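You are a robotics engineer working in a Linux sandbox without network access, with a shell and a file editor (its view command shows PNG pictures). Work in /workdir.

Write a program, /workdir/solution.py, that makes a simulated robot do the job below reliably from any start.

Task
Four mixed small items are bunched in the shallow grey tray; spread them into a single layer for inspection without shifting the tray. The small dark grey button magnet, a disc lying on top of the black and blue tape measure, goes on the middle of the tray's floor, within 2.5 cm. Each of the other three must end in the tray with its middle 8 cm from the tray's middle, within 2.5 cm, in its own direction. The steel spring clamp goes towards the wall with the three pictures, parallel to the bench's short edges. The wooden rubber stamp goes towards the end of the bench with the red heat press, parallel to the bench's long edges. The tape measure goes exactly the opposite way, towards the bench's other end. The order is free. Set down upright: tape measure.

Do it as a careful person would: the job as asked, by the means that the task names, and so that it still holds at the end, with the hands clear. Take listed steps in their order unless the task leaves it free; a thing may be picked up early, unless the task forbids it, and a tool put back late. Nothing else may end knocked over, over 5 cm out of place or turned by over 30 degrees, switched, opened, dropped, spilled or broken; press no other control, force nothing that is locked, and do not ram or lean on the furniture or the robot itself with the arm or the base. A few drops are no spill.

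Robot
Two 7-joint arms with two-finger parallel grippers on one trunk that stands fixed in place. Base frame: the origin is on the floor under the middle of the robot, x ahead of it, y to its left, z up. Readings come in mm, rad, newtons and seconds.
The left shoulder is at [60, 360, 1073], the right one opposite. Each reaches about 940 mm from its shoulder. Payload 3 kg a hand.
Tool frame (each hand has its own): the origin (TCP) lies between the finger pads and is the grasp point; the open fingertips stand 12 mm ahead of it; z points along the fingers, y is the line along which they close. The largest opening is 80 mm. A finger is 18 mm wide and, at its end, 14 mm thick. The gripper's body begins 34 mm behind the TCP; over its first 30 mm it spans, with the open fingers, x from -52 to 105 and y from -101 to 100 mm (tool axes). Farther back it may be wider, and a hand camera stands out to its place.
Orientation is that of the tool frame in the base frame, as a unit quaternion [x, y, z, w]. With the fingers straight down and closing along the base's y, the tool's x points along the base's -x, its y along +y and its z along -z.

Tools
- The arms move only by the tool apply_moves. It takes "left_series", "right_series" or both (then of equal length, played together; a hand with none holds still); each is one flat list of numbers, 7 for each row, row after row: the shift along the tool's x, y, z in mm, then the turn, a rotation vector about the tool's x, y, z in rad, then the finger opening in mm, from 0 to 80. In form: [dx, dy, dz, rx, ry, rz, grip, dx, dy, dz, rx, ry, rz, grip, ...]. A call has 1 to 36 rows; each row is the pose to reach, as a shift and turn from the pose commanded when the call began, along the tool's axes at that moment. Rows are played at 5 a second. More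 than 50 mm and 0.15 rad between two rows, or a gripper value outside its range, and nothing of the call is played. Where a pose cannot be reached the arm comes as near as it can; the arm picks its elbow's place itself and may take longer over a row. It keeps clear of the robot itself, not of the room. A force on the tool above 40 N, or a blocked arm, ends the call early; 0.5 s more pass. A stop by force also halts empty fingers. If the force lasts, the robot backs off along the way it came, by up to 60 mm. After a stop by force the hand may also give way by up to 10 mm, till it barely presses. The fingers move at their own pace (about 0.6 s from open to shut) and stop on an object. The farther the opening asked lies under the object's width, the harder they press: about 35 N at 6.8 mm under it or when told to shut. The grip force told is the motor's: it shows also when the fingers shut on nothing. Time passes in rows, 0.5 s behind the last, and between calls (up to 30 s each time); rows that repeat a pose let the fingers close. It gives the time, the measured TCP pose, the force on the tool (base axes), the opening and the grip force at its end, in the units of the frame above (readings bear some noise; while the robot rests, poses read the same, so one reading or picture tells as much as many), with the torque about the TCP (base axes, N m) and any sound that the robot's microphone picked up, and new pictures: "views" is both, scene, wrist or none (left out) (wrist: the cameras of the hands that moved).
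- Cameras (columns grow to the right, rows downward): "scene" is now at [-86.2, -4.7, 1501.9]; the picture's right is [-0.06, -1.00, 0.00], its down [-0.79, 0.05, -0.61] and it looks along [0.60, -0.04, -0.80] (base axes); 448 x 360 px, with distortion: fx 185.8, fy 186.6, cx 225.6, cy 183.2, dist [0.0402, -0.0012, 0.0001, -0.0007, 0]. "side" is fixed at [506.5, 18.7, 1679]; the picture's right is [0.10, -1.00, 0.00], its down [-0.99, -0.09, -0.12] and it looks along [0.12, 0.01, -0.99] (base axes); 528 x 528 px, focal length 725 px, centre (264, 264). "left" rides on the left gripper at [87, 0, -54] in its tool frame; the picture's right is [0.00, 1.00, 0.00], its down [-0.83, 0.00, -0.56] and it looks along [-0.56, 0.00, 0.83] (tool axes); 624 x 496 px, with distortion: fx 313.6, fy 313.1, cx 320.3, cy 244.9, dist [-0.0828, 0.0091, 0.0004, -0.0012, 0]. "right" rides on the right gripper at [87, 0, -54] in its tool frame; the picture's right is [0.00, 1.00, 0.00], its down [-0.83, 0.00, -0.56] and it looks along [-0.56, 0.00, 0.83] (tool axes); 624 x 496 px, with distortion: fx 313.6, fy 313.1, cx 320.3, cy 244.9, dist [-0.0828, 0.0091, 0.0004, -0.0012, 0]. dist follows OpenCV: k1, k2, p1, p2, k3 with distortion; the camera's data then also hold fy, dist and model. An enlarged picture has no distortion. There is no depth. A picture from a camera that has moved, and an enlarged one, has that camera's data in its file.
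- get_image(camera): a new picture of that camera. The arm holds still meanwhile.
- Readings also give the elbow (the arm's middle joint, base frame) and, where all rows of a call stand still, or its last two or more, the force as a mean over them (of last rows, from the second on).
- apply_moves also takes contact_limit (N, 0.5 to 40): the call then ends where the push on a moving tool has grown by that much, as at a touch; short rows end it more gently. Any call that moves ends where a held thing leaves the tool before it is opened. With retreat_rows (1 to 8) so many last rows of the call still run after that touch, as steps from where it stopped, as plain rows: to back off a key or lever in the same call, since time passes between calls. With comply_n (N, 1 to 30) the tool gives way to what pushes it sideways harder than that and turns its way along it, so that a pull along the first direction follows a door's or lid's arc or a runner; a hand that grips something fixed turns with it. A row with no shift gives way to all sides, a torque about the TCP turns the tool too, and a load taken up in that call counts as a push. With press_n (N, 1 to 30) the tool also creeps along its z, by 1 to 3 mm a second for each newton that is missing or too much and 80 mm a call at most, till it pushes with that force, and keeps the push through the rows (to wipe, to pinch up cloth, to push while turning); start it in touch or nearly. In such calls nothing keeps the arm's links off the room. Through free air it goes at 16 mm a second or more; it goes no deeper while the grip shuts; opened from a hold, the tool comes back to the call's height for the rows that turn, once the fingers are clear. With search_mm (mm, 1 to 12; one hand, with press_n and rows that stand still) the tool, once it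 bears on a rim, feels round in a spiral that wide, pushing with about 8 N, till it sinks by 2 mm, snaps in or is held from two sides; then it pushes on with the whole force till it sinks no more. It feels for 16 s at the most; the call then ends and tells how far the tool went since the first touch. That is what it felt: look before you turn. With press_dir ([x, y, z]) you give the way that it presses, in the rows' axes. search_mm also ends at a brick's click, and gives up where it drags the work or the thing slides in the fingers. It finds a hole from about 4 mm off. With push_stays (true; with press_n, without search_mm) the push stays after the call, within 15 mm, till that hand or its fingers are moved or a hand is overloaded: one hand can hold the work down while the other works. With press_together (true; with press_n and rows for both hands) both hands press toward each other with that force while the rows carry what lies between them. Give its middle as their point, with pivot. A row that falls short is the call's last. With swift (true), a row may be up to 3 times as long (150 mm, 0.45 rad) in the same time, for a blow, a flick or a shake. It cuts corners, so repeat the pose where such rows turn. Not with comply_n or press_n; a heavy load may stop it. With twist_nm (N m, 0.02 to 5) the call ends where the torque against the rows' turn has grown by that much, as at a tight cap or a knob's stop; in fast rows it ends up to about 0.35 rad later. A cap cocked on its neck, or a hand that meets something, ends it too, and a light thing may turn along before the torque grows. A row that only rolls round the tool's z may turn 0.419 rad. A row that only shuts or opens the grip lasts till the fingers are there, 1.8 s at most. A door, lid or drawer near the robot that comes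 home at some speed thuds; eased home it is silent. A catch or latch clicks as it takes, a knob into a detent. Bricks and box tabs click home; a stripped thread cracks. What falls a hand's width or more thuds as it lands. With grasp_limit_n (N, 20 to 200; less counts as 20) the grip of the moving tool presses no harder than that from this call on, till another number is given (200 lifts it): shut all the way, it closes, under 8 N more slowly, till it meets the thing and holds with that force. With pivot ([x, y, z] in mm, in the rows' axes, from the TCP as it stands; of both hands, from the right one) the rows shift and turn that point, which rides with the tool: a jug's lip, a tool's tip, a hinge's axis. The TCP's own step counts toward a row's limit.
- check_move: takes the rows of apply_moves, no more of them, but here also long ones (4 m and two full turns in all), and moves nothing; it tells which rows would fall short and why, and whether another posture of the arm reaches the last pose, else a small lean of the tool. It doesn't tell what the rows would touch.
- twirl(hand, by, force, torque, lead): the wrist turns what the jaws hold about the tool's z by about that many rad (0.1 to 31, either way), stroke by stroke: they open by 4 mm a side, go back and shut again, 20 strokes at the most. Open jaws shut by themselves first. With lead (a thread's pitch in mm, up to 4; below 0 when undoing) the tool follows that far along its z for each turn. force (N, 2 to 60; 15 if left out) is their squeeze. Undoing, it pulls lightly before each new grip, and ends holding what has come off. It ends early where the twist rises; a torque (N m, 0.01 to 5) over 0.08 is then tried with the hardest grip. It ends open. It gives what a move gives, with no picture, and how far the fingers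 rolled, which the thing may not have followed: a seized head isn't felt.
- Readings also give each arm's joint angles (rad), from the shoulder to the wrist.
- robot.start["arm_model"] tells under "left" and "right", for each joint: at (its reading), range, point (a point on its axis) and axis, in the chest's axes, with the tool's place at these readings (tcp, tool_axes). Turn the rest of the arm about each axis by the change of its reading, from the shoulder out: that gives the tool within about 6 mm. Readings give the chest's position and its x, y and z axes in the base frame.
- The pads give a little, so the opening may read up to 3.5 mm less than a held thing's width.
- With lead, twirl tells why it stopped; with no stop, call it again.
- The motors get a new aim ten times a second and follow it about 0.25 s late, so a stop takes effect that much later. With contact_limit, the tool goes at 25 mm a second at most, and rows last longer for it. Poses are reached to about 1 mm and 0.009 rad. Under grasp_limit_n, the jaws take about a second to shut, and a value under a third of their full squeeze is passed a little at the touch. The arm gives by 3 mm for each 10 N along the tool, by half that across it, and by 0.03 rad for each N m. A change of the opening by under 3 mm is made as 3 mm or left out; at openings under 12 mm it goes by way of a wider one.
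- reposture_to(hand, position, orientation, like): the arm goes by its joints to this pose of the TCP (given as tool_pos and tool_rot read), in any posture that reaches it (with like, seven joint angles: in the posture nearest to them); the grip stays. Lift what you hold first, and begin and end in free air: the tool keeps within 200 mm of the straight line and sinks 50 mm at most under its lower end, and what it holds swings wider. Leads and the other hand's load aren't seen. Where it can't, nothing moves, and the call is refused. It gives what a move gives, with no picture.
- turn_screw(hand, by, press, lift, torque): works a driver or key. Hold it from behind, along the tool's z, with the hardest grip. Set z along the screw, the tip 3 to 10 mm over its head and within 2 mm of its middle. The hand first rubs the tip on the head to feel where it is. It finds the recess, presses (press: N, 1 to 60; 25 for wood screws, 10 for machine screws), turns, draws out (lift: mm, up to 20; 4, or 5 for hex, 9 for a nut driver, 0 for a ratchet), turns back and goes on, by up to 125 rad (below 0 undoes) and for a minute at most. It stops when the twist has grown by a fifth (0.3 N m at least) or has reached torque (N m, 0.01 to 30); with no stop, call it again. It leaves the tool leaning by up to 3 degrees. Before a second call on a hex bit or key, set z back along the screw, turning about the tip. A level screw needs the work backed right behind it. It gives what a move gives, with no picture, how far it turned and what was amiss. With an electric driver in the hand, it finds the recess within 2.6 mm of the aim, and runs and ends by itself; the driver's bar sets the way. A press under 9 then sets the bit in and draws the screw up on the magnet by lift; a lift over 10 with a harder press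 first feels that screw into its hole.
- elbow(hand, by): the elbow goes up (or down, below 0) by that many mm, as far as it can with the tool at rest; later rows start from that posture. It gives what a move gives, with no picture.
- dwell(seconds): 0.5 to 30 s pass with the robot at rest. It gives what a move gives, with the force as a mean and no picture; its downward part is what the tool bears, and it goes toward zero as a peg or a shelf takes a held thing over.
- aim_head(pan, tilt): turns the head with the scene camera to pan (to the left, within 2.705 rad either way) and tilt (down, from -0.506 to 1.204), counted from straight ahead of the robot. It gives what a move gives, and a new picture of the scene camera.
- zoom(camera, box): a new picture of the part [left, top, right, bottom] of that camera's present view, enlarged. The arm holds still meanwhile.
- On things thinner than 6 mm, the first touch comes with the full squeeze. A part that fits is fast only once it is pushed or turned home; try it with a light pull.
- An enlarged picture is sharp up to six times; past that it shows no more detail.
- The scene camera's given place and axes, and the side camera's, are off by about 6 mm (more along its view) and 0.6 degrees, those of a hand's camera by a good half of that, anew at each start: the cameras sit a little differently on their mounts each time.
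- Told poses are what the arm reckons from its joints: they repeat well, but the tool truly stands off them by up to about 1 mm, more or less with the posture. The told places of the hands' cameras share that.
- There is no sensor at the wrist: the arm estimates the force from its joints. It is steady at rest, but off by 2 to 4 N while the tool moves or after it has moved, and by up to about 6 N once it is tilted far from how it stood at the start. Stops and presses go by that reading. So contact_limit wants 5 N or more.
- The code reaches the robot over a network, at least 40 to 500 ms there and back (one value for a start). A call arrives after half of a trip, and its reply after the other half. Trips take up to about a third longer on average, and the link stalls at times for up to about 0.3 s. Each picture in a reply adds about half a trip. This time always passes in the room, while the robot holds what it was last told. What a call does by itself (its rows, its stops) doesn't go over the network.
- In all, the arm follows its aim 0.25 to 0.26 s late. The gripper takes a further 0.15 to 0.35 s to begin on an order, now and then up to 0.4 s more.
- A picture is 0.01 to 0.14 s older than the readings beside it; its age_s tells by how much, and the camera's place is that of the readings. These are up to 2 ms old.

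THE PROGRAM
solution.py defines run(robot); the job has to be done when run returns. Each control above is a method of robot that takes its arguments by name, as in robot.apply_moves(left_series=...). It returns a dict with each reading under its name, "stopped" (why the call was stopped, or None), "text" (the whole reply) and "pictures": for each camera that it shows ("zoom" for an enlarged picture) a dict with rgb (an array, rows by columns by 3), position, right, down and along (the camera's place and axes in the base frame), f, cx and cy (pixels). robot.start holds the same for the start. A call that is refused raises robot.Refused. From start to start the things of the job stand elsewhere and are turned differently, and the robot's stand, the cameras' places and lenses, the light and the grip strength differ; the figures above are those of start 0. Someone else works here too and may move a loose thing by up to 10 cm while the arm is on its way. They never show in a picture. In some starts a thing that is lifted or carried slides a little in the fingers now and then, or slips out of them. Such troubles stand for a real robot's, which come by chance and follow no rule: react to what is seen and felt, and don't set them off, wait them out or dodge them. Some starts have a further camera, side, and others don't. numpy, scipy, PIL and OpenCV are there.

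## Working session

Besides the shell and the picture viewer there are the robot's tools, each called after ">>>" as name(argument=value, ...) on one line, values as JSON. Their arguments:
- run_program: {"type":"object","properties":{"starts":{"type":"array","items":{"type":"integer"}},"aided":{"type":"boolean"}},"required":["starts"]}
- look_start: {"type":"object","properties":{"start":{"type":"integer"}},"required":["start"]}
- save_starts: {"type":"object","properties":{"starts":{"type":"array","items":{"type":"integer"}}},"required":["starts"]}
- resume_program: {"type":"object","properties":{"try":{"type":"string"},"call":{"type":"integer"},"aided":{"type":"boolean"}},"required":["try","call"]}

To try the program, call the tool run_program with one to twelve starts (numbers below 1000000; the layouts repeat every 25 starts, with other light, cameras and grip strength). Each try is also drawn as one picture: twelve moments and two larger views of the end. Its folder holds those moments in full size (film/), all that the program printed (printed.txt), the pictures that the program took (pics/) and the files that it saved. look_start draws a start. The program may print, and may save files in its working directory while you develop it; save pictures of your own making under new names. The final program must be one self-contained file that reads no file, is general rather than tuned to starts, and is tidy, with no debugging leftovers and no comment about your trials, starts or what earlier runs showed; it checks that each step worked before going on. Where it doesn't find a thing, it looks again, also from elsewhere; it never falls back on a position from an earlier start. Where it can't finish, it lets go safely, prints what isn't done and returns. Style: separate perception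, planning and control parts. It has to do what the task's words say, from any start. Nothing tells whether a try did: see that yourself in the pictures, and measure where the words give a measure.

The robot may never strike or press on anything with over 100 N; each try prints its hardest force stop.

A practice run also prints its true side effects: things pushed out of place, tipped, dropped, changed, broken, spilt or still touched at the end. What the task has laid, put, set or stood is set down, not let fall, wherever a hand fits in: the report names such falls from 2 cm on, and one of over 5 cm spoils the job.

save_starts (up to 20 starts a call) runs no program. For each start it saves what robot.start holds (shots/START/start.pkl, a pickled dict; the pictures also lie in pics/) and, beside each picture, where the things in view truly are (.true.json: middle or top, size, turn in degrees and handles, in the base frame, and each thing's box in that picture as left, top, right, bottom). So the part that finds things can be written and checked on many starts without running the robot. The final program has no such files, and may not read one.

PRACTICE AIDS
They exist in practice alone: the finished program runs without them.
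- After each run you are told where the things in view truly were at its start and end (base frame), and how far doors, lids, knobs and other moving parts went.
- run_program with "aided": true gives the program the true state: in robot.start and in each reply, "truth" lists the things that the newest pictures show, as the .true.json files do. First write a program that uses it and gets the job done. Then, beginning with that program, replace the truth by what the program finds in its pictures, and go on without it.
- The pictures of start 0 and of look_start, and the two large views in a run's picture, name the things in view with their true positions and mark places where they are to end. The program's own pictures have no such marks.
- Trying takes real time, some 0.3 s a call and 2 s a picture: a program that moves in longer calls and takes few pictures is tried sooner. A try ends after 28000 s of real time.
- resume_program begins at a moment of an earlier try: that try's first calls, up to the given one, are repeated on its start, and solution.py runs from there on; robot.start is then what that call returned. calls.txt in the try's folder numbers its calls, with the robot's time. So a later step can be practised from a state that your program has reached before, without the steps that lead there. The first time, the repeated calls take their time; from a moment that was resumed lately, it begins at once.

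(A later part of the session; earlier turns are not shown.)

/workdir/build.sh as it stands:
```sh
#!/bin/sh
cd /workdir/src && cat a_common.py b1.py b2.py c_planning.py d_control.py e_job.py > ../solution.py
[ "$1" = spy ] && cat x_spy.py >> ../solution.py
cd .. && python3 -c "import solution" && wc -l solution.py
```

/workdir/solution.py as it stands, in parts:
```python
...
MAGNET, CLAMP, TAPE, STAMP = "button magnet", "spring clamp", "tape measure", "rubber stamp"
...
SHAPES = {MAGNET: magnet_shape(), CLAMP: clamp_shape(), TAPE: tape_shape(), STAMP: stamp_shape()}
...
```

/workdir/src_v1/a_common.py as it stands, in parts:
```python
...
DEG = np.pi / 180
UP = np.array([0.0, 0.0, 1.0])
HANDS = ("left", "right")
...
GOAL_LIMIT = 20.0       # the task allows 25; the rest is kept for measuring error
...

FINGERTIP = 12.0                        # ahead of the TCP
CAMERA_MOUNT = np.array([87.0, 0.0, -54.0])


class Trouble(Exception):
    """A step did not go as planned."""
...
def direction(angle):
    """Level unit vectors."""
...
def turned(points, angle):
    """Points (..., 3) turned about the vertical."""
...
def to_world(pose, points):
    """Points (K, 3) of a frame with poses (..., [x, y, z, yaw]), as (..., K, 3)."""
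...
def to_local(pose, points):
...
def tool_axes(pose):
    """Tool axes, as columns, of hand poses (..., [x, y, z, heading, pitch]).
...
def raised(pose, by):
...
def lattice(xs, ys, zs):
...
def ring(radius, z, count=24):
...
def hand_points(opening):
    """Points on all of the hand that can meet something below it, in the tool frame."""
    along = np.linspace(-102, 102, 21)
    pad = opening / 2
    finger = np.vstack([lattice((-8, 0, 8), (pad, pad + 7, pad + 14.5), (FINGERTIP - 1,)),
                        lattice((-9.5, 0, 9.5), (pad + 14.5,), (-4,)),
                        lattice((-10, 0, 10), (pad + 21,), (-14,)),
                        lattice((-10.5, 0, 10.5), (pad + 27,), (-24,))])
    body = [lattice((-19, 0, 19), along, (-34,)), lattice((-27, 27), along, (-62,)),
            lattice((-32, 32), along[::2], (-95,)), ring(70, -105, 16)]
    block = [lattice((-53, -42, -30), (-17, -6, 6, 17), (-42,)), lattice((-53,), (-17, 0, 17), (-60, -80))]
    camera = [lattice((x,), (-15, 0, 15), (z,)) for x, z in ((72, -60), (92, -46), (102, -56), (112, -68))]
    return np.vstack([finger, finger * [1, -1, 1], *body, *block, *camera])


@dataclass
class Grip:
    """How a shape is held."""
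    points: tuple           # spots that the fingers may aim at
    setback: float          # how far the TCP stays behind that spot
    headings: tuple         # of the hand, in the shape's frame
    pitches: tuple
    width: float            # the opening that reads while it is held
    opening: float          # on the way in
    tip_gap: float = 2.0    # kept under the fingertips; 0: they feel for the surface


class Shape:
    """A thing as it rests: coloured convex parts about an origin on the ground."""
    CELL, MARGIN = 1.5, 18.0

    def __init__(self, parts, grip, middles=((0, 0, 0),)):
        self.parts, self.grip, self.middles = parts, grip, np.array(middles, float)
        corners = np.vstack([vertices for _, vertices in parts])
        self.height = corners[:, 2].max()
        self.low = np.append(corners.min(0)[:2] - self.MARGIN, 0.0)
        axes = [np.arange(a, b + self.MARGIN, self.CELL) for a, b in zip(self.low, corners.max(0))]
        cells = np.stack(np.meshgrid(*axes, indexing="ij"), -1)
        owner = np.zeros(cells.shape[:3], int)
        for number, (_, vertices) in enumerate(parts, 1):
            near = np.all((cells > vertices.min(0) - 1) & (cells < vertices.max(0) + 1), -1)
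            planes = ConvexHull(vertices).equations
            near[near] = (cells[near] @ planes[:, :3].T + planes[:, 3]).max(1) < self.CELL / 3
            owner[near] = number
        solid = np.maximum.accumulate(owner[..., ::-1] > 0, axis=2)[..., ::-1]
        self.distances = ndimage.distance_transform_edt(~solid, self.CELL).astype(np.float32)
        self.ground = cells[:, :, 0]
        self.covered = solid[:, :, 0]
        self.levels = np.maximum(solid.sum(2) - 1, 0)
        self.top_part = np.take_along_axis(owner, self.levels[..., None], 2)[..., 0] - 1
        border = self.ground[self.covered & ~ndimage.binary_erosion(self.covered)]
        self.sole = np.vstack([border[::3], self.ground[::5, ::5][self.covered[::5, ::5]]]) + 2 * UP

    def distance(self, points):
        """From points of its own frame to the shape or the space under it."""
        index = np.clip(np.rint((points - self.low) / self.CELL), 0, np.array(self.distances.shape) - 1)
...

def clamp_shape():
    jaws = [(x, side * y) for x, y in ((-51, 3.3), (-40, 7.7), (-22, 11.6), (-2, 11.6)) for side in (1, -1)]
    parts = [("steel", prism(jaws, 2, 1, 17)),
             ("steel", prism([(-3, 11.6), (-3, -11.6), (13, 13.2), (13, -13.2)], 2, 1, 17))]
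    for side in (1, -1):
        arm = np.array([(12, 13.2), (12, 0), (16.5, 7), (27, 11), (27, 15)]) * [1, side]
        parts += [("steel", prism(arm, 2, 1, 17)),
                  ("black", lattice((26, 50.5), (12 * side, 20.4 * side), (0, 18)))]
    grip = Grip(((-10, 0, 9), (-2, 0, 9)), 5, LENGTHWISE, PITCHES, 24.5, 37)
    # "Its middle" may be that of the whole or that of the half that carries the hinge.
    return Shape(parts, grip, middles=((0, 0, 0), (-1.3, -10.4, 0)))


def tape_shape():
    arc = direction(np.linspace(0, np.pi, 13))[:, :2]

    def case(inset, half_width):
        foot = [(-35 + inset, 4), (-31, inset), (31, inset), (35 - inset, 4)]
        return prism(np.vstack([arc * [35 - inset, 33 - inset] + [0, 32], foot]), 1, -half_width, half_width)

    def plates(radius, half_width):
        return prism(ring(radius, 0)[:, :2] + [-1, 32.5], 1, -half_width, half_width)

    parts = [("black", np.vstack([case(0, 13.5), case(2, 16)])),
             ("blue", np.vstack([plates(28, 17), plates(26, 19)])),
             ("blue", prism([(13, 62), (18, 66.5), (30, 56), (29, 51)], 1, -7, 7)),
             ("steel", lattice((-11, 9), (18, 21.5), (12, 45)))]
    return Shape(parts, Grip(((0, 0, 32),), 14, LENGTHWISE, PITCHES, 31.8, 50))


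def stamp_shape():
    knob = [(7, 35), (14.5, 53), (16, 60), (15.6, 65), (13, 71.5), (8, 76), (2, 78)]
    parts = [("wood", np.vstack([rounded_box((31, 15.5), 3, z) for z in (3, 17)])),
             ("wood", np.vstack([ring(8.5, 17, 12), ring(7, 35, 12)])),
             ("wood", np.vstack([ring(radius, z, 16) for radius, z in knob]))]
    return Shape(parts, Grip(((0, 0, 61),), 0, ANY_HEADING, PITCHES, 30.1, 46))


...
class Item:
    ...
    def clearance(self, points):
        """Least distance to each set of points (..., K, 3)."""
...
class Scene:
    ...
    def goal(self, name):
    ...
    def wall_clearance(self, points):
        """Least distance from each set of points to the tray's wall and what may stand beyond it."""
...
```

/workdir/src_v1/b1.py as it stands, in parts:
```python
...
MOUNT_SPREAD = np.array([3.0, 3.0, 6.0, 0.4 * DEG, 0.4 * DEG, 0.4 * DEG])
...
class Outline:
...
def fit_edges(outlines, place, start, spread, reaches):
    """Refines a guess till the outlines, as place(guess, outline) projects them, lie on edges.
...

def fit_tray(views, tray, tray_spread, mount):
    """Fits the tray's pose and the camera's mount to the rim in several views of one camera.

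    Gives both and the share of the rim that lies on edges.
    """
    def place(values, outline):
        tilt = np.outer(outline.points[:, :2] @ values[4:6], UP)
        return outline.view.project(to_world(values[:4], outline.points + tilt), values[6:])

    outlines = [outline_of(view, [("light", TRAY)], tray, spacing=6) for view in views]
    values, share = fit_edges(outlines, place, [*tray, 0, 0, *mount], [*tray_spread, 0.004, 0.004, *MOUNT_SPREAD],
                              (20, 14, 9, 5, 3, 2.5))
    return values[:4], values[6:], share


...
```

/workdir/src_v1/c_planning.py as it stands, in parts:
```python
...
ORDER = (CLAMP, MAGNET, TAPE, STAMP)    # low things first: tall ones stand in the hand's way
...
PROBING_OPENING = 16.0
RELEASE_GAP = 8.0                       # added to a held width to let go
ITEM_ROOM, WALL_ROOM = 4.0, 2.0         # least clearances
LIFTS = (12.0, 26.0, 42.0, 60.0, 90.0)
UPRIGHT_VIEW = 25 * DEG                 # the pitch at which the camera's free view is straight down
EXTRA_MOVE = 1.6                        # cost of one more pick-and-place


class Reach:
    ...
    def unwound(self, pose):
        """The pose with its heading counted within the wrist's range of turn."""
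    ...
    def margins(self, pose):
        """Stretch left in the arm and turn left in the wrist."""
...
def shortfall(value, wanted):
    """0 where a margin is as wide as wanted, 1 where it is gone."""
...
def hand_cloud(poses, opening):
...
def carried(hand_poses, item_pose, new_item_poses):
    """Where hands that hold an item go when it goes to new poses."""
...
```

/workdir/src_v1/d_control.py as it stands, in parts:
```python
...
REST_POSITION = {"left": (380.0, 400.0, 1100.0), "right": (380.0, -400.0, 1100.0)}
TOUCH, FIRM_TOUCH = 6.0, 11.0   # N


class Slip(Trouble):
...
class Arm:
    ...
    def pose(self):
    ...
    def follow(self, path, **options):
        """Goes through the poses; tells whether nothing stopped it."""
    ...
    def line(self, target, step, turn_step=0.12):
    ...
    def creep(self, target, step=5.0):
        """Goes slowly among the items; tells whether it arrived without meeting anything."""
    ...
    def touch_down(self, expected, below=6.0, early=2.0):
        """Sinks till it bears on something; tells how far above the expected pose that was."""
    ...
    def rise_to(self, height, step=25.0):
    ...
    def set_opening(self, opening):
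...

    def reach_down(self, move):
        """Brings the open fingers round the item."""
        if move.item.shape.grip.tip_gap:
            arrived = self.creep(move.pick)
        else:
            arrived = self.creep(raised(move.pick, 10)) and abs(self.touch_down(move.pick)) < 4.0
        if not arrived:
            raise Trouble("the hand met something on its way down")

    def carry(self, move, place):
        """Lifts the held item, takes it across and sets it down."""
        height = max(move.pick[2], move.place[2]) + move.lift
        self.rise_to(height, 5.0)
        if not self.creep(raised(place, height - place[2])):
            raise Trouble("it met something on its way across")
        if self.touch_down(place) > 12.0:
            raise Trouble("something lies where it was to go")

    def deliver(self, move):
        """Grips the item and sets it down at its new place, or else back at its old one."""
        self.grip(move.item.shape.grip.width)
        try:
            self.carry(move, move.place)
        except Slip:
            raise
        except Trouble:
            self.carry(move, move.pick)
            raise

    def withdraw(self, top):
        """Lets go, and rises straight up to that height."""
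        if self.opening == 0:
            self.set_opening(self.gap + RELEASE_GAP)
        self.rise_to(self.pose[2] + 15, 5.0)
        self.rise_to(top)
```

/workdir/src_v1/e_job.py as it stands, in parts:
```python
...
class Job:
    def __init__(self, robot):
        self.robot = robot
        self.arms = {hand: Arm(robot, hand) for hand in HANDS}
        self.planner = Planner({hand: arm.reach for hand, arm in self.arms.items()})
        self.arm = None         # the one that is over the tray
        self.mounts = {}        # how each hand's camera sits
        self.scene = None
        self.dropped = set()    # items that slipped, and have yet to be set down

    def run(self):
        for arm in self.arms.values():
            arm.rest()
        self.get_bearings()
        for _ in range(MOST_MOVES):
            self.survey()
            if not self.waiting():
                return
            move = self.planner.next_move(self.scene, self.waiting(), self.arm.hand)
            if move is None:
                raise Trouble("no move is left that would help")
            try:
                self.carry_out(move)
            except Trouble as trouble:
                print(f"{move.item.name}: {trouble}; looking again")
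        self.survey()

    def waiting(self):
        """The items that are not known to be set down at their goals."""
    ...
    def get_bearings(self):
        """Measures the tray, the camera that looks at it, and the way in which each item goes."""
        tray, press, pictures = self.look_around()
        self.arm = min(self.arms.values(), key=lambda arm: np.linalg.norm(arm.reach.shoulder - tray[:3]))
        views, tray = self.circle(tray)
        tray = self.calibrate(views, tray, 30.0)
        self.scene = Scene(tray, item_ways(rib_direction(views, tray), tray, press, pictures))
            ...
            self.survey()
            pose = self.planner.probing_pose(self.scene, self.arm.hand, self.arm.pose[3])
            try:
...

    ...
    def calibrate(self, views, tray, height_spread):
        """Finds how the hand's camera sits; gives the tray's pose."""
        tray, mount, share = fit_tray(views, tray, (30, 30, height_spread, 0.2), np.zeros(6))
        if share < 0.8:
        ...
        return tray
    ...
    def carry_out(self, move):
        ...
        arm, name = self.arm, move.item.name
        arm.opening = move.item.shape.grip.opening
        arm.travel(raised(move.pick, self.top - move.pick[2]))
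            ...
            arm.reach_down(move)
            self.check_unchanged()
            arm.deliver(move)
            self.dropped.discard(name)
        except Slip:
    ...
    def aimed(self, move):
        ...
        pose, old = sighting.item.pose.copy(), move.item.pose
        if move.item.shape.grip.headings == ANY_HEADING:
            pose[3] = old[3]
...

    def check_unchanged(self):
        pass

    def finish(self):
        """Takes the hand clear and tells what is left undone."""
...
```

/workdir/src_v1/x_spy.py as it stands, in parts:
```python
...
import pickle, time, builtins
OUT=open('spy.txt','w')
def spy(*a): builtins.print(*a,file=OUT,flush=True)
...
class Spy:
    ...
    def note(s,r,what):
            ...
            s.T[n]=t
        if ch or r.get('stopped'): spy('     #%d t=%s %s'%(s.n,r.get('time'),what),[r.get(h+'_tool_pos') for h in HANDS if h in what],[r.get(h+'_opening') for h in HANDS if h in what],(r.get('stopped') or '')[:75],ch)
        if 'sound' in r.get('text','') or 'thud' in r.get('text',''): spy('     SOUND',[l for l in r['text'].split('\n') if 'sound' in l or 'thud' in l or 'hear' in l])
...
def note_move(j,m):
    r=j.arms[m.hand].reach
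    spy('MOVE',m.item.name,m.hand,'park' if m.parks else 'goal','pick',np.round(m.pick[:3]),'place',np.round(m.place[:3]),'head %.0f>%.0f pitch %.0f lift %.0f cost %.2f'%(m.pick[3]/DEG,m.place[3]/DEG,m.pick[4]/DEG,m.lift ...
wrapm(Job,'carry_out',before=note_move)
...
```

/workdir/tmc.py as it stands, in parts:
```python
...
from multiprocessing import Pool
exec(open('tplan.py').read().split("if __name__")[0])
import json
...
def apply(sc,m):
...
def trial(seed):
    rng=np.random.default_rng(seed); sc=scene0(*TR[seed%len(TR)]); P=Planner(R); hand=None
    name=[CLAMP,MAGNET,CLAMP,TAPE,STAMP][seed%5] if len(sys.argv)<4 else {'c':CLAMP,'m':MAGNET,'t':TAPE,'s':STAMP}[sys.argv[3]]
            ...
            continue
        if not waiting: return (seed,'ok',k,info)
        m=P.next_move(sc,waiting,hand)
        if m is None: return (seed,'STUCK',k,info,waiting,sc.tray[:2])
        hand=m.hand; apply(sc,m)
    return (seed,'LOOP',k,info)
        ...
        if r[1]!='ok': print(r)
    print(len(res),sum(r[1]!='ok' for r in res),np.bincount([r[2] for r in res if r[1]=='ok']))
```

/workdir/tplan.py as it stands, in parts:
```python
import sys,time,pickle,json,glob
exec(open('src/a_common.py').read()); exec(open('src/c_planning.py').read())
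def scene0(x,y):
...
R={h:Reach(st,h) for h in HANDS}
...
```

```bash
cd /workdir && python3 - <<'E'
import re
p='src/a_common.py'; s=open(p).read()
a=s.index('@dataclass\nclass Grip:'); b=s.index('def clamp_shape():')
s=s[:a]+'''@dataclass
class Grip:
    """How the fingers take hold of a shape."""
    points: tuple           # spots that they may aim at
    setback: float          # how far the TCP stays behind that spot
    headings: tuple         # of the hand, in the shape's frame
    pitches: tuple
    width: float            # the opening that reads while it is held
    opening: float          # on the way in
    tip_gap: float = 2.0    # kept under the fingertips; 0: they feel for the surface
    slides: bool = False


class Shape:
    """A thing as it rests: coloured convex parts about an origin on the ground."""
    CELL, MARGIN = 1.5, 18.0

    def __init__(self, parts, grips, middles=((0, 0, 0),)):
        self.parts, self.grips, self.middles = parts, grips, np.array(middles, float)
        corners = np.vstack([vertices for _, vertices in parts])
        self.height = corners[:, 2].max()
        self.low = np.append(corners.min(0)[:2] - self.MARGIN, 0.0)
        axes = [np.arange(a, b + self.MARGIN, self.CELL) for a, b in zip(self.low, corners.max(0))]
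        cells = np.stack(np.meshgrid(*axes, indexing="ij"), -1)
        solid = np.zeros(cells.shape[:3], bool)
        for _, vertices in parts:
            near = np.all((cells > vertices.min(0) - 1) & (cells < vertices.max(0) + 1), -1)
            planes = ConvexHull(vertices).equations
            solid[near] |= (cells[near] @ planes[:, :3].T + planes[:, 3]).max(1) < self.CELL / 3
        solid = np.maximum.accumulate(solid[..., ::-1], axis=2)[..., ::-1]
        self.distances = ndimage.distance_transform_edt(~solid, self.CELL).astype(np.float32)
        ground, covered = cells[:, :, 0], solid[:, :, 0]
        border = ground[covered & ~ndimage.binary_erosion(covered)]
        self.sole = np.vstack([border[::3], ground[::5, ::5][covered[::5, ::5]]]) + 2 * UP

    def distance(self, points):
        """From points of its own frame to the shape or the space under it."""
        index = np.clip(np.rint((points - self.low) / self.CELL), 0, np.array(self.distances.shape) - 1)
        index = index.astype(np.int32)
        return self.distances[index[..., 0], index[..., 1], index[..., 2]]


ANY_HEADING = tuple(np.arange(-180, 180, 15) * DEG)
LENGTHWISE = (0.0, np.pi)
PITCHES = tuple(np.array([-15, -8, 0, 8, 15, 20, 25, 30, 35]) * DEG)


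def fingertips_on(top):
    """The last resort for a flat thing that the fingers cannot get round: it is slid under their tips."""
    return Grip((top,), FINGERTIP, ANY_HEADING, PITCHES, 2.0, 2.0, tip_gap=0, slides=True)


def magnet_shape():
    grip = Grip(((0, 0, 2),), 10, ANY_HEADING, tuple(np.array([-10, -5, 0, 5, 10]) * DEG), 16.6, 26, tip_gap=0)
    return Shape([("grey", np.vstack([ring(9, 0), ring(9, 5)]))], [grip, fingertips_on((0, 0, 5))])


'''+s[b:]
s=s.replace("return Shape(parts, grip, middles=((0, 0, 0), (-1.3, -10.4, 0)))","return Shape(parts, [grip, fingertips_on((0, 0, 17))], middles=((0, 0, 0), (-1.3, -10.4, 0)))")
s=s.replace("Shape(parts, Grip(((0, 0, 32),), 14, LENGTHWISE, PITCHES, 31.8, 50))","Shape(parts, [Grip(((0, 0, 32),), 14, LENGTHWISE, PITCHES, 31.8, 50)])")
s=s.replace("Shape(parts, Grip(((0, 0, 61),), 0, ANY_HEADING, PITCHES, 30.1, 46))","Shape(parts, [Grip(((0, 0, 61),), 0, ANY_HEADING, PITCHES, 30.1, 46)])")
s=s.replace("FINGERTIP = 12.0                        # ahead of the TCP\n","FINGERTIP = 12.0                        # ahead of the TCP\nTIP_EDGE = 8.0                          # from a fingertip's middle, along the tool's x\n")
s=s.replace("lattice((-8, 0, 8), (pad, pad + 7, pad + 14.5), (FINGERTIP - 1,))","lattice((-TIP_EDGE, 0, TIP_EDGE), (pad, pad + 7, pad + 14.5), (FINGERTIP - 1,))")
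open(p,'w').write(s)

p='src/c_planning.py'; s=open(p).read()
a=s.index('@dataclass\nclass Move:')
s=s[:a]+'''def stations(starts, ends, grip):
    """Poses on the way that need room at the floor's level: the last alone, unless the item is slid."""
    shares = np.linspace(1, 0, 4 if grip.slides else 1, endpoint=False)[:, None]
    return starts[..., None, :] + shares * (ends - starts)[..., None, :]


def grasps(scene, item, grip):
    """Hand poses that hold an item in this way."""
    headings = item.pose[3] + np.array(grip.headings)
    if item.support:    # the tape's top is level only across its width
        headings = scene.items[item.support].pose[3] + np.array(LENGTHWISE)
    poses = np.array([(*point, heading, pitch) for point in to_world(item.pose, np.array(grip.points))
                      for heading in headings for pitch in grip.pitches])
    axes, pitch = tool_axes(poses), poses[:, 4]
    poses[:, :3] -= grip.setback * axes[:, :, 2]
    if grip.slides:     # the lowest edge of the fingertips bears on it
        poses[:, :3] += TIP_EDGE * np.sign(pitch)[:, None] * axes[:, :, 0]
    tips = FINGERTIP * np.cos(pitch) + TIP_EDGE * np.abs(np.sin(pitch))
    poses[:, 2] = np.maximum(poses[:, 2], item.pose[2] + tips + grip.tip_gap)
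    return poses


def viewing_pose(reach, target, heading, height):
    """A hand pose near this heading whose camera shows the target just ahead of the fingers."""
    turns, pitches = np.meshgrid(np.arange(-180, 180, 10) * DEG, np.arange(-10, 31, 4) * DEG)
    poses = np.zeros((turns.size, 5))
    poses[:, 3], poses[:, 4] = heading + turns.ravel(), pitches.ravel()
    slant = UPRIGHT_VIEW - poses[:, 4]
    camera = target + height * (np.cos(slant)[:, None] * UP + np.sin(slant)[:, None] * direction(poses[:, 3]))
    poses[:, :3] = camera - tool_axes(poses) @ CAMERA_MOUNT
    stretch, turn = reach.margins(poses)
    cost = np.abs(turns.ravel()) + 3 * np.abs(slant) + 9 * (shortfall(stretch, 40) + shortfall(turn, 20 * DEG))
    return reach.unwound(poses[np.argmin(cost)])


def probing_pose(reach, scene, heading):
    """Where the nearly shut fingers have the most room to touch the tray's floor."""
    turns = np.arange(-180, 180, 20) * DEG
    poses = np.array([(*spot, heading + turn, 0.0) for spot in to_world(scene.tray, FLOOR_GRID) for turn in turns])
    poses = raised(poses, FINGERTIP)
    clouds = hand_cloud(poses, PROBING_OPENING)
    gap = np.min([scene.wall_clearance(clouds) + 5] + [item.clearance(clouds) for item in scene.items.values()], 0)
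    cost = (9 * shortfall(gap, 18) + reach.cost(poses) + 0.2 * np.abs(poses[:, 3] - heading)
            + np.linalg.norm(poses[:, :2] - scene.tray[:2], axis=1) / 300)
    return reach.unwound(poses[np.argmin(cost)])


@dataclass
class Move:
    """One pick-and-place, or one slide."""
    item: Item
    grip: Grip
    hand: str
    pick: np.ndarray
    place: np.ndarray
    cost: float
    blockers: list          # names of the items that have to leave first
    lift: float = 0.0       # of the carry, above the higher of pick and place

    @property
    def level(self):
        return max(self.pick[2], self.place[2])

    def swept(self, lift):
        """Points that the hand and the item pass on the way across."""
        change = self.place - self.pick
        path = np.linspace(self.pick, self.place, 3 + int(np.abs(change[:2]).sum() / 10 + abs(change[3]) * 9))
        path[:, 2] = self.level + lift
        return self.cloud(path[1:] if self.grip.slides else path, self.grip.width)

    def cloud(self, poses, opening):
        """Points of the hand and of the item that it holds, at these hand poses."""
        sole = to_local(self.pick[:4], to_world(self.item.pose, self.item.shape.sole))
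        return np.concatenate([hand_cloud(poses, opening), to_world(poses[:, :4], sole)], 1).reshape(-1, 3)

    def needs(self):
        """Points that other items must keep clear of for this move."""
        return np.vstack([self.cloud(np.array([self.pick, self.place]), self.grip.opening),
                          self.swept(0.0 if self.grip.slides else LIFTS[1])[::3]])


def cheapest_first(moves):
    return sorted(filter(None, moves), key=lambda move: move.cost)


class Planner:
    """Chooses the next move in a scene.

    Throughout, "wanted" are later moves that the one being planned has to make room for.
    """

    def __init__(self, scene, reaches, hand_in_use):
        self.scene, self.reaches, self.hand_in_use = scene, reaches, hand_in_use

    def next_move(self, waiting):
        """A move that can be made now and helps one of the waiting items to its goal, or None."""
        steps = (self.first_step(self.scene.items[name], []) for name in waiting if name in self.scene.items)
        return next(filter(None, steps), None)

    def first_step(self, item, wanted):
        """The first move in taking an item to its goal, or else to a spot where it is better off."""
        for grip in item.shape.grips[:1] if item.support else item.shape.grips:
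            moves = (self.best_move(item, grip, parks, wanted) for parks in (False, True))
            for move in cheapest_first(moves) if wanted else filter(None, moves):
                if move.blockers:
                    move = self.first_step(self.scene.items[move.blockers[0]], [*wanted, move])
                if move:
                    return move
        return None

    def best_move(self, item, grip, parks, wanted):
        """The cheapest way to take an item to its goal, or to park it; None if there is none."""
        others = [other for other in self.scene.items.values() if other is not item]
        stays = np.isin([other.name for other in others], [move.item.name for move in wanted])

        def blocking_cost(blocked):
            return np.where((blocked & stays).any(-1), np.inf, EXTRA_MOVE * blocked.sum(-1))

        picks, pick_cost, pick_blocked = self.picks(item, grip, others)
        spots, spot_cost, spot_blocked = self.spots(item, grip, others, parks, wanted)
        usable = np.flatnonzero(np.isfinite(pick_cost + blocking_cost(pick_blocked)))
        free = np.flatnonzero(np.isfinite(spot_cost + blocking_cost(spot_blocked)))
        p, s = (index.ravel() for index in np.meshgrid(usable, free))
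        places, blocked = carried(picks[p], item.pose, spots[s]), pick_blocked[p] | spot_blocked[s]

        moves = []
        for hand, reach in self.reaches.items():
            starts, ends = reach.unwound(picks)[p], reach.unwound(places)
            cost = ((pick_cost + reach.cost(picks))[p] + spot_cost[s] + reach.cost(places)
                    + 0.3 * np.abs(ends[:, 3] - starts[:, 3]) + 0.6 * (hand != self.hand_in_use))
            bound = cost + blocking_cost(blocked)
            order = np.argsort(bound)[:min(np.isfinite(bound).sum(), 12000)]
            for first in range(0, len(order), 400):     # room for the hand at the far end is slow to test
                batch = order[first:first + 400]
                if len(moves) >= 12 and bound[batch[0]] > moves[11].cost:
                    break
                hands = hand_cloud(stations(starts[batch], ends[batch], grip), grip.width + RELEASE_GAP)
                extra, in_way = self.room(others, hands)
                in_way |= blocked[batch]
                total = cost[batch] + extra + blocking_cost(in_way)
                moves = cheapest_first(moves + [
                    Move(item, grip, hand, starts[batch[k]], ends[batch[k]], total[k],
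                         [other.name for other, hit in zip(others, in_way[k]) if hit])
                    for k in np.argsort(total)[:12] if np.isfinite(total[k])])
        return next(iter(cheapest_first(self.with_lift(move, others) for move in moves[:24])), None)

    def with_lift(self, move, others):
        """The move with the least lift that clears everything on the way, or None."""
        if not np.isfinite(self.reaches[move.hand].cost(np.linspace(move.pick, move.place, 8))).all():
            return None
        obstacles = [other for other in others if other.name not in move.blockers]
        for lift in (0.0,) if move.grip.slides else LIFTS:
            points = move.swept(lift)
            if (self.scene.wall_clearance(points) > WALL_ROOM
                    and all(other.clearance(points) > ITEM_ROOM + 1 for other in obstacles)):
                return replace(move, lift=lift, cost=move.cost + lift / 50)
        return None

    def room(self, others, clouds, spared=None):
        """For each cloud of points, the cost of its narrow gaps and which of the items it runs into."""
        clouds = clouds.reshape(len(clouds), np.prod(clouds.shape[1:-1]), 3)
        gaps = np.full((len(clouds), len(others)), np.inf)
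        for column, other in enumerate(others):
            if other.name != spared:
                gaps[:, column] = other.clearance(clouds)
        wall, blocked = self.scene.wall_clearance(clouds), gaps < ITEM_ROOM
        cost = shortfall(wall, 8) + np.where(blocked, 0, shortfall(gaps, 12)).sum(-1)
        return np.where(wall > WALL_ROOM, cost, np.inf), blocked

    def picks(self, item, grip, others):
        """Hand poses that take the item, with their costs and the items in their way."""
        poses = grasps(self.scene, item, grip)
        cost, blocked = self.room(others, hand_cloud(poses, grip.opening), spared=item.support)
        blocked |= np.array([other.support == item.name for other in others], bool)
        return poses, cost + (poses[:, 4] / max(grip.pitches)) ** 2 / 2, blocked

    def spots(self, item, grip, others, parks, wanted):
        """New poses for the item, with their costs and the items in their way."""
        poses, cost = self.parking_spots(item, grip, bool(wanted)) if parks else self.goal_spots(item, grip)
        narrow, blocked = self.room(others, to_world(stations(item.pose, poses, grip), item.shape.sole))
        cost += narrow + np.linalg.norm(poses[:, :2] - item.pose[:2], axis=1) / 400
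        for move in wanted:
            gap = item.shape.distance(to_local(poses, move.needs())).min(-1)
            cost += np.where(gap > ITEM_ROOM + (4 if parks else 1), shortfall(gap, 16), np.inf)
        return poses, cost, blocked

    def on_floor(self, item, grip, positions, step):
        """Item poses at these positions, with all turns that the grip allows."""
        turns = [0.0] if grip.slides else np.arange(-180, 180, step) * DEG
        return np.array([(x, y, self.scene.tray[2], item.pose[3] + turn) for x, y, _ in positions for turn in turns])

    def goal_spots(self, item, grip):
        offsets = np.vstack([np.zeros((1, 3))] + [ring(radius, 0, 12) for radius in (2.5, 5, 7.5, 10, 14)])
        poses = self.on_floor(item, grip, self.scene.goal(item.name) + turned(offsets, self.scene.tray[3]), 15)
        miss = self.scene.miss(item, poses)
        within = miss < GOAL_LIMIT - 1.5
        return poses[within], (miss[within] / 10) ** 2

    def parking_spots(self, item, grip, in_the_way):
        """Spots all over the floor; for an item that is in nobody's way, only those better than its own.

        A spot costs more near a wall, near a goal that is filled sooner, and
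        where the hand that is nearest to the item's goal hardly reaches it.
        """
        scene = self.scene
        poses = np.vstack([item.pose, self.on_floor(item, grip, to_world(scene.tray, FLOOR_GRID), 30)])
        soles = to_world(poses, item.shape.sole)
        cost = shortfall(scene.wall_clearance(soles), 25) + scene.miss(item, poses) / 400
        for name in ORDER[:ORDER.index(item.name)]:
            cost += shortfall(np.linalg.norm((soles - scene.goal(name))[..., :2], axis=-1).min(-1), 60)
        reach = min(self.reaches.values(), key=lambda one: np.linalg.norm(one.shoulder - scene.goal(item.name)))
        holds = grasps(scene, replace(item, support=None), item.shape.grips[0])[::2]
        cost += np.minimum(reach.cost(carried(holds, item.pose, poses[:, None])).min(-1), EXTRA_MOVE)
        keep = np.flatnonzero(in_the_way | (cost[1:] < cost[0] - 0.3)) + 1
        return poses[keep], cost[keep] + EXTRA_MOVE
'''
s=s.replace("EXTRA_MOVE = 1.6                        # cost of one more pick-and-place\n","EXTRA_MOVE = 1.6                        # cost of one more pick-and-place\nFLOOR_GRID = lattice(np.arange(-105, 106, 15), np.arange(-75, 76, 15), (0,))\n")
open(p,'w').write(s)

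p='src/d_control.py'; s=open(p).read()
a=s.index('    def reach_down(self, move):')
s=s[:a]+'''    def reach_down(self, move):
        """Brings the fingers round the item, or onto it."""
        if move.grip.tip_gap:
            arrived = self.creep(move.pick)
        else:
            arrived = self.creep(raised(move.pick, 10)) and abs(self.touch_down(move.pick)) < 4.0
        if not arrived:
            raise Trouble("the hand met something on its way down")

    def slide(self, move):
        """Draws the item along the floor under the fingertips."""
        path = self.line(move.place, 4.0)
        path[:, 2] = self.pose[2] - SLIDING_DEPTH
        if not self.follow(path, contact_limit=2 * FIRM_TOUCH):
            raise Trouble("it met something as it slid")

    def carry(self, place, height):
        """Lifts the held item and takes it over a place; tells whether the way was free."""
        self.rise_to(height, 5.0)
        return self.creep(raised(place, height - place[2]))

    def deliver(self, move):
        """Grips the item and sets it down at its new place, or else back at its old one."""
        self.grip(move.grip.width)
        height = move.level + move.lift
        if self.carry(move.place, height) and self.touch_down(move.place) < 12.0:
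            return
        if self.carry(move.pick, max(height, self.pose[2] + LIFTS[0])):
            self.touch_down(move.pick)
        else:
            self.touch_down(raised(self.pose, move.place[2] - self.pose[2]))
        raise Trouble("it touched something too soon, and was taken back")

    def withdraw(self, top):
        """Lets go, and rises straight up to that height."""
        if self.opening == 0:
            self.set_opening(self.gap + RELEASE_GAP)
        self.rise_to(self.pose[2] + 15, 5.0)
        self.rise_to(top)
'''
s=s.replace("TOUCH, FIRM_TOUCH = 6.0, 11.0   # N\n","TOUCH, FIRM_TOUCH = 6.0, 11.0   # N\nSLIDING_DEPTH = 1.5             # the arm gives by that much, and so presses lightly\n")
open(p,'w').write(s)

p='src/e_job.py'; s=open(p).read()
s=s.replace("        self.planner = Planner({hand: arm.reach for hand, arm in self.arms.items()})\n","")
s=s.replace("            move = self.planner.next_move(self.scene, self.waiting(), self.arm.hand)\n","            move = Planner(self.scene, reaches, self.arm.hand).next_move(self.waiting())\n")
s=s.replace("        self.get_bearings()\n        for _","        self.get_bearings()\n        reaches = {hand: arm.reach for hand, arm in self.arms.items()}\n        for _")
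s=s.replace("self.planner.probing_pose(self.scene, self.arm.hand, self.arm.pose[3])","probing_pose(self.arm.reach, self.scene, self.arm.pose[3])")
s=s.replace("move.item.shape.grip.opening","move.grip.opening")
s=s.replace("""            self.check_unchanged()
            arm.deliver(move)
""","""            if move.grip.slides:
                arm.slide(move)
            else:
                arm.deliver(move)
""")
s=s.replace("move.item.shape.grip.headings","move.grip.headings")
s=s.replace("""    def check_unchanged(self):
        pass

""","")
s=s.replace("fit_tray(views, tray, (30, 30, height_spread, 0.2), np.zeros(6))","fit_tray(views, tray, (30, 30, height_spread, 0.2))")
open(p,'w').write(s)

p='src/b1.py'; s=open(p).read()
s=s.replace("def fit_tray(views, tray, tray_spread, mount):","def fit_tray(views, tray, tray_spread):")
s=s.replace("""    values, share = fit_edges(outlines, place, [*tray, 0, 0, *mount], [*tray_spread, 0.004, 0.004, *MOUNT_SPREAD],
                              (20, 14, 9, 5, 3, 2.5))""","""    spread = [*tray_spread, 0.004, 0.004, *MOUNT_SPREAD]
    values, share = fit_edges(outlines, place, [*tray, *np.zeros(8)], spread, (20, 14, 9, 5, 3, 2.5))""")
open(p,'w').write(s)

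p='src/x_spy.py'; s=open(p).read()
s=s.replace("'park' if m.parks else 'goal'","('slide ' if m.grip.slides else '')+('park' if j.scene.miss(m.item,np.append(to_world(m.place[:4],to_local(m.pick[:4],m.item.pose[None,:3]))[0],m.item.pose[3]+m.place[3]-m.pick[3]))>GOAL_LIMIT else 'goal')")
s=re.sub(r"def extra\(j,\*a\):.*?before=extra\)\n","",s,flags=re.S)
s=s.replace("[r.get(h+'_opening') for h in HANDS if h in what],","[r.get(h+'_opening') for h in HANDS if h in what],[r.get(h+'_contact_force') for h in HANDS if h in what] if FORCES else '',")
s=s.replace("OUT=open(","FORCES=False\nOUT=open(")
open(p,'w').write(s)

p='tplan.py'; s=open(p).read()
s=s.replace("P=Planner(R); hand=None","hand='right'").replace("P.next_move(sc,waiting,hand)","Planner(sc,R,hand).next_move([n for n in ORDER if n in waiting])").replace("'park' if m.parks else 'goal'","'slide' if m.grip.slides else ''")
open(p,'w').write(s)
p='tmc.py'; s=open(p).read()
s=s.replace("P=Planner(R); hand=None","hand=min(HANDS,key=lambda h:np.linalg.norm(R[h].shoulder-sc.tray[:3])); slid=0").replace("P.next_move(sc,waiting,hand)","Planner(sc,R,hand).next_move([n for n in ORDER if n in waiting])")
s=s.replace("hand=m.hand; apply(sc,m)","hand=m.hand; apply(sc,m); slid+=m.grip.slides").replace("return (seed,'ok',k,info)","return (seed,'ok',k,info,slid)").replace("np.bincount([r[2] for r in res if r[1]=='ok']))","np.bincount([r[2] for r in res if r[1]=='ok']),'slid',[r[0] for r in res if r[1]=='ok' and r[4]])")
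open(p,'w').write(s)
E
./build.sh spy && OMP_NUM_THREADS=1 python3 tplan.py | tail -48
```

```text
1399 solution.py
left 0 34.5981604202897 0.0
719.2753664166003 207.0845964577277 87.9774397782754 225.00010522957487 164.00000153147607
right 180 109.26158662882875 180.0
right 90 19.26158662882875 90.0
right 270 128.73841643412337 270.0
right 0 38.73841643412338 360.0
(705, 45)
  button magnet  right  to [75. 75.  0.] turn    0 head  225 pitch   0 lift 12 cost 2.59 miss 106.1 stretch 109/90 wrist 128/139  5.5s
  tape measure   right  to [105. -75.   0.] turn    0 head  225 pitch   0 lift 12 cost 3.41 miss 79.1 stretch 109/160 wrist 128/127  2.7s
  spring clamp   right  to [-0. 72.  0.] turn  165 head  225 pitch   8 lift 26 cost 2.23 miss 7.5 stretch 56/49 wrist 133/26  0.3s
  button magnet  right  to [-0.  0.  0.] turn   15 head  285 pitch   0 lift 26 cost 0.92 miss 0.0 stretch 90/40 wrist 129/121  0.4s
  tape measure   right  to [80. -0.  0.] turn    0 head  225 pitch   0 lift 12 cost 0.69 miss 0.0 stretch 160/121 wrist 127/133  0.2s
  rubber stamp   right  to [-80.   0.   0.] turn    0 head  390 pitch  20 lift 12 cost 0.57 miss 0.0 stretch 57/28 wrist 38/33  0.5s
(610, -97)
  button magnet  right  to [-75.  15.   0.] turn  -30 head  225 pitch   0 lift 12 cost 2.58 miss 76.5 stretch 266/115 wrist 134/108  3.3s
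  tape measure   right  to [105. -75.   0.] turn    0 head  225 pitch   0 lift 12 cost 3.41 miss 79.1 stretch 265/316 wrist 134/134  2.4s
  spring clamp   right  to [ 0. 73.  0.] turn  165 head  225 pitch   8 lift 26 cost 2.25 miss 7.5 stretch 205/190 wrist 140/17  0.3s
  button magnet  right  to [-0.  0.  0.] turn    0 head  300 pitch  -5 lift 12 cost 0.56 miss 0.0 stretch 114/188 wrist 113/112  0.3s
  tape measure   right  to [80. -0.  0.] turn    0 head  225 pitch   0 lift 12 cost 0.69 miss 0.0 stretch 316/269 wrist 134/141  0.2s
  rubber stamp   right  to [-80.   0.   0.] turn    0 head  180 pitch   0 lift 12 cost 0.40 miss 0.0 stretch 155/120 wrist 87/91  0.6s
(805, -56)
  rubber stamp   right  to [-80.   0.   0.] turn    0 head  390 pitch  35 lift 12 cost 1.13 miss 0.0 stretch 57/19 wrist 25/20  3.6s
  button magnet  right  to [90. 75.  0.] turn    0 head  225 pitch   0 lift 12 cost 2.63 miss 117.2 stretch 74/43 wrist 139/150  3.0s
  tape measure   right  to [-15. -75.   0.] turn    0 head  225 pitch  -8 lift 12 cost 2.46 miss 121.0 stretch 100/39 wrist 140/137  1.1s
  spring clamp   right  to [ 6. 76.  0.] turn  -30 head  225 pitch -15 lift 26 cost 3.00 miss 12.1 stretch 79/16 wrist 148/117  0.1s
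  button magnet  right  to [2. 0. 0.] turn  -30 head  285 pitch -10 lift 26 cost 1.75 miss 2.5 stretch 42/19 wrist 114/153  0.5s
  tape measure   right  to [80. -0.  0.] turn    0 head  225 pitch  -8 lift 12 cost 0.98 miss 0.0 stretch 39/99 wrist 137/146  0.1s
(777, 70)
  button magnet  right  to [105.  60.   0.] turn   30 head  225 pitch   0 lift 12 cost 2.64 miss 120.9 stretch 36/48 wrist 130/159  3.9s
  tape measure   left   to [-75.  30.   0.] turn  -30 head   45 pitch  20 lift 26 cost 3.95 miss 157.9 stretch 128/27 wrist 107/68  1.3s
  spring clamp   left   to [ 4. 77.  0.] turn  -30 head   45 pitch  30 lift 12 cost 2.76 miss 11.0 stretch 58/21 wrist 113/81  0.1s
  button magnet  left   to [-0.  0.  0.] turn   45 head   15 pitch   5 lift 26 cost 1.38 miss 0.0 stretch 17/30 wrist 76/113  0.4s
  tape measure   left   to [80. -0.  0.] turn    0 head   15 pitch  20 lift 26 cost 1.14 miss 0.0 stretch 27/106 wrist 68/79  0.2s
  rubber stamp   left   to [-80.   0.   0.] turn    0 head  -15 pitch   8 lift 12 cost 0.45 miss 0.0 stretch 87/25 wrist 30/31  0.5s
(780, 40)
  rubber stamp   left   to [-80.   0.   0.] turn    0 head    0 pitch  15 lift 12 cost 1.09 miss 0.0 stretch 94/32 wrist 49/50  3.9s
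  button magnet  left   to [-30. -15.   0.] turn    0 head   45 pitch   0 lift 12 cost 2.47 miss 33.5 stretch 95/16 wrist 100/96  3.0s
  tape measure   left   to [-15. -75.   0.] turn    0 head   45 pitch   0 lift 12 cost 2.44 miss 121.0 stretch 92/80 wrist 100/95  1.1s
  spring clamp   right  to [ 4. 77.  0.] turn  -30 head  405 pitch  25 lift 12 cost 3.57 miss 11.0 stretch 89/27 wrist 6/41  0.1s
  tape measure   right  to [82.  1.  0.] turn   30 head  225 pitch  -8 lift 12 cost 1.69 miss 2.5 stretch 12/79 wrist 130/159  1.1s
  button magnet  left   to [-0.  0.  0.] turn    0 head    0 pitch   5 lift 12 cost 1.30 miss 0.0 stretch 32/29 wrist 51/54  0.3s
(787, -108)
  button magnet  right  to [75. 75.  0.] turn    0 head  225 pitch   0 lift 12 cost 2.59 miss 106.1 stretch 111/60 wrist 142/153  5.1s
  tape measure   right  to [105. -75.   0.] turn    0 head  225 pitch   0 lift 12 cost 3.41 miss 79.1 stretch 111/162 wrist 142/143  2.0s
  spring clamp   right  to [ 0. 73.  0.] turn  165 head  225 pitch   8 lift 26 cost 2.39 miss 7.5 stretch 45/26 wrist 146/12  0.1s
  button magnet  right  to [-0.  0.  0.] turn   15 head  105 pitch   0 lift 26 cost 0.92 miss 0.0 stretch 60/32 wrist 33/40  0.2s
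  tape measure   right  to [80. -0.  0.] turn    0 head  225 pitch   0 lift 12 cost 0.69 miss 0.0 stretch 162/106 wrist 143/148  0.1s
  rubber stamp   right  to [-80.   0.   0.] turn    0 head  375 pitch  20 lift 12 cost 0.59 miss 0.0 stretch 65/25 wrist 41/37  0.4s
```

```bash
cd /workdir && (OMP_NUM_THREADS=1 OPENBLAS_NUM_THREADS=1 nohup python3 tmc.py 0 100 > v/mc1.txt 2>&1 &) ; cat > src/x_slide.py <<'E'

# ---- dev only: flat things are slid wherever that is possible
FORCES=True
for _n in (CLAMP,MAGNET):
    SHAPES[_n].true_grips=list(SHAPES[_n].grips)
_first=Planner.first_step
def _fs(self,item,wanted):
    if item.name in (CLAMP,MAGNET) and not item.support:
        g=item.shape.grips[1]
        for parks in (False,True):
            m=self.best_move(item,g,parks,wanted)
            if m and m.blockers: m=self.first_step(self.scene.items[m.blockers[0]],[*wanted,m])
            if m: return m
    return _first(self,item,wanted)
Planner.first_step=_fs
E
./build.sh spy && cat src/x_slide.py >> solution.py && python3 -c "import solution"
```

```text
1399 solution.py
```

>>> run_program(starts=[402,423,412], aided=true)

```text
start 402: the program ran to its end; ended at 148 s after 73 calls; force stops 0; side effects: none; picture: runs/011_start402/film.png
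truly, at the start (base frame, mm): rubber stamp middle [659.0, 37.0, 803.0], turned -135.0 degrees; tray for finished work top [659.0, -48.0, 764.0], turned -135.0 degrees; steel spring clamp middle [623.0, -83.0, 773.0], turned -135.0 degrees; button magnet middle [578.0, -42.0, 833.0], turned -137.0 degrees; tape measure middle [577.0, -44.0, 797.0], turned -135.0 degrees; clamp arm middle [639.0, -98.0, 773.0], turned to 0.0 degrees (shut -32.0, open 0.0); tray for finished work middle [659.0, -48.0, 777.0], turned -135.0 degrees
truly, at the end (base frame, mm): rubber stamp middle [715.0, 8.0, 803.0], turned -135.0 degrees; tray for finished work top [659.0, -48.0, 764.0], turned -135.0 degrees; steel spring clamp middle [710.0, -99.0, 773.0], turned -135.0 degrees; button magnet middle [661.0, -49.0, 766.0], turned -137.0 degrees; tape measure middle [602.0, -108.0, 797.0], turned -135.0 degrees
truly, parts that move: clamp arm turns from -32 (shut) to 0 (open) degrees: 0 at the start, 0 to 0 on the way, 0 at the end
All four items lie at their places.

start 423: the program ran to its end; ended at 145 s after 72 calls; force stops 0; side effects: none; picture: runs/011_start423/film.png
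truly, at the start (base frame, mm): rubber stamp middle [798.0, 37.0, 803.0], turned -135.0 degrees; tray for finished work top [798.0, -48.0, 764.0], turned -135.0 degrees; steel spring clamp middle [762.0, -83.0, 773.0], turned -135.0 degrees; button magnet middle [717.0, -42.0, 833.0], turned -137.0 degrees; tape measure middle [716.0, -44.0, 797.0], turned -135.0 degrees; clamp arm middle [777.0, -98.0, 773.0], turned to 0.0 degrees (shut -32.0, open 0.0); tray for finished work middle [798.0, -48.0, 777.0], turned -135.0 degrees; press plug middle [1001.0, 131.0, 814.0], turned 135.0 degrees
truly, at the end (base frame, mm): rubber stamp middle [854.0, 8.0, 803.0], turned -135.0 degrees; tray for finished work top [798.0, -48.0, 764.0], turned -135.0 degrees; steel spring clamp middle [849.0, -98.0, 773.0], turned -135.0 degrees; button magnet middle [796.0, -49.0, 766.0], turned -152.0 degrees; tape measure middle [740.0, -108.0, 797.0], turned -135.0 degrees
truly, parts that move: clamp arm turns from -32 (shut) to 0 (open) degrees: 0 at the start, 0 to 0 on the way, 0 at the end
All four items lie at their places.

start 412: the program ran to its end; ended at 144 s after 74 calls; force stops 0; side effects: none; picture: runs/011_start412/film.png
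truly, at the start (base frame, mm): rubber stamp middle [610.0, -13.0, 803.0], turned -135.0 degrees; tray for finished work top [610.0, -97.0, 764.0], turned -135.0 degrees; steel spring clamp middle [574.0, -132.0, 773.0], turned -135.0 degrees; button magnet middle [529.0, -92.0, 833.0], turned -137.0 degrees; tape measure middle [528.0, -94.0, 797.0], turned -135.0 degrees; tray for finished work middle [610.0, -97.0, 777.0], turned -135.0 degrees; clamp arm middle [589.0, -148.0, 773.0], turned to 0.0 degrees (shut -32.0, open 0.0)
truly, at the end (base frame, mm): rubber stamp middle [668.0, -40.0, 803.0], turned -135.0 degrees; tray for finished work top [610.0, -97.0, 764.0], turned -135.0 degrees; steel spring clamp middle [662.0, -149.0, 773.0], turned -135.0 degrees; button magnet middle [609.0, -95.0, 766.0], turned -138.0 degrees; tape measure middle [552.0, -155.0, 797.0], turned -136.0 degrees
truly, parts that move: clamp arm turns from -32 (shut) to 0 (open) degrees: 0 at the start, 0 to 0 on the way, 0 at the end
All four items lie at their places.
```

```bash
cd /workdir && python3 ev.py 011; for s in 402 423 412; do grep -A7 "MOVE.*slide" runs/011_start$s/spy.txt | sed 's/the force on the tool changed by as much as w*//; s/apply_moves right_series//' | cut -c1-230; echo; done; cat v/mc1.txt
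```

```text
== runs/011_start402/spy.txt moves 4 ["FINAL {' stamp': (0.8, 0), ' clamp': (7.9, 0), 'magnet': (2.2, 0), 'easure': (3.5, 1)}"]
== runs/011_start412/spy.txt moves 4 ["FINAL {' stamp': (1.5, 0), ' clamp': (6.5, 0), 'magnet': (2.2, 0), 'easure': (2.0, 1)}"]
== runs/011_start423/spy.txt moves 4 ["FINAL {' stamp': (0.8, 0), ' clamp': (8.6, 0), 'magnet': (2.2, 0), 'easure': (3.7, 1)}"]
MOVE spring clamp right slide goal pick [630. -93. 793.] place [ 720. -109.  793.] head 120>120 pitch 0 lift 0 cost 0.55 stretch [173.  97.]
  refit spring clamp edges 0.72 visible 1.00 colour 1.04
  aimed [ 0.6  0.7 -0.   0. ]
     #26 t=57.5  contact_limit [[631.0, -91.7, 794.4]] [1.2] [[-1.2, -0.1, 2.4]] stopped in row 7 (right hand):  []
     #27 t=62.8  contact_limit [[719.0, -108.3, 794.4]] [1.6] [[-1.9, -2.0, 5.0]]  [('steel spring clamp', [710.0, -99.0, 773.0], -135.0, 0)]
  survey #31 [' stamp 0.5,-0.7', ' clamp 1.2,-1.2', 'magnet 1.3,-1.4', 'easure -0.1,-1.0'] miss {' stamp': 63.0, 'easure': 66.1, ' clamp': 7.3, 'magnet': 80.6}
MOVE button magnet right goal pick [580. -43. 843.] place [662. -46. 777.] head 225>225 pitch 5 lift 12 cost 0.65 stretch [180. 105.]
  refit button magnet edges 0.64 visible 1.00 colour 1.31

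MOVE spring clamp right slide goal pick [774. -92. 795.] place [ 861. -108.  795.] head 180>180 pitch -15 lift 0 cost 1.55 stretch [85.  9.]
  refit spring clamp edges 0.67 visible 1.00 colour 1.11
  aimed [-0.9 -2.   0.   0. ]
     #25 t=52.2  contact_limit [[773.8, -92.9, 796.2]] [2.4] [[1.0, -0.4, -1.1]] stopped in row 7 (right hand):  []
     #26 t=57.5  contact_limit [[860.6, -108.3, 796.4]] [2.4] [[-4.1, 0.6, -0.8]]  [('steel spring clamp', [849.0, -98.0, 773.0], -135.0, 0)]
  survey #30 [' stamp 1.6,-0.2', ' clamp 1.4,-2.0', 'magnet 0.5,-1.4', 'easure 1.1,-2.0'] miss {' stamp': 61.1, 'easure': 65.0, ' clamp': 6.6, 'magnet': 80.4}
MOVE button magnet right goal pick [717. -44. 843.] place [797. -49. 777.] head 225>210 pitch -5 lift 12 cost 0.87 stretch [94. 19.]
  refit button magnet edges 0.72 visible 0.96 colour 1.23

MOVE spring clamp right slide goal pick [ 578. -141.  793.] place [ 667. -158.  793.] head 120>120 pitch 0 lift 0 cost 0.55 stretch [240. 163.]
  refit spring clamp edges 0.76 visible 1.00 colour 1.08
  aimed [-0.5  0.6  0.   0. ]
     #27 t=56.8  contact_limit [[577.9, -140.7, 794.3]] [1.2] [[0.4, 0.3, -0.9]] stopped in row 7 (right hand):  []
     #28 t=62.0  contact_limit [[666.1, -157.4, 794.2]] [1.2] [[-1.0, 0.2, 4.4]]  [('steel spring clamp', [662.0, -149.0, 773.0], -135.0, 0)]
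  survey #32 [' stamp -3.5,0.4', ' clamp -2.5,-0.8', 'magnet -3.3,-0.4', 'easure -3.3,0.3'] miss {' stamp': 63.1, 'easure': 65.8, ' clamp': 5.7, 'magnet': 81.2}
MOVE button magnet right goal pick [526. -92. 844.] place [608. -94. 777.] head 225>225 pitch 5 lift 12 cost 0.65 stretch [251. 175.]
  refit button magnet edges 0.65 visible 1.00 colour 1.30

(21, 'LOOP', 15, ('button magnet', array([-13.,  52.]), 281, 52, 1))
(76, 'LOOP', 15, ('button magnet', array([51., 93.]), 339, 11, 3))
(89, 'STUCK', 7, ('rubber stamp', array([-91.,  67.]), 33, 17, 5), ['rubber stamp'], array([805., -56.]))
100 3 [ 0  0  0  0  0  6 10 33 37  9  1  1] slid [0, 6, 20, 40, 45]
```

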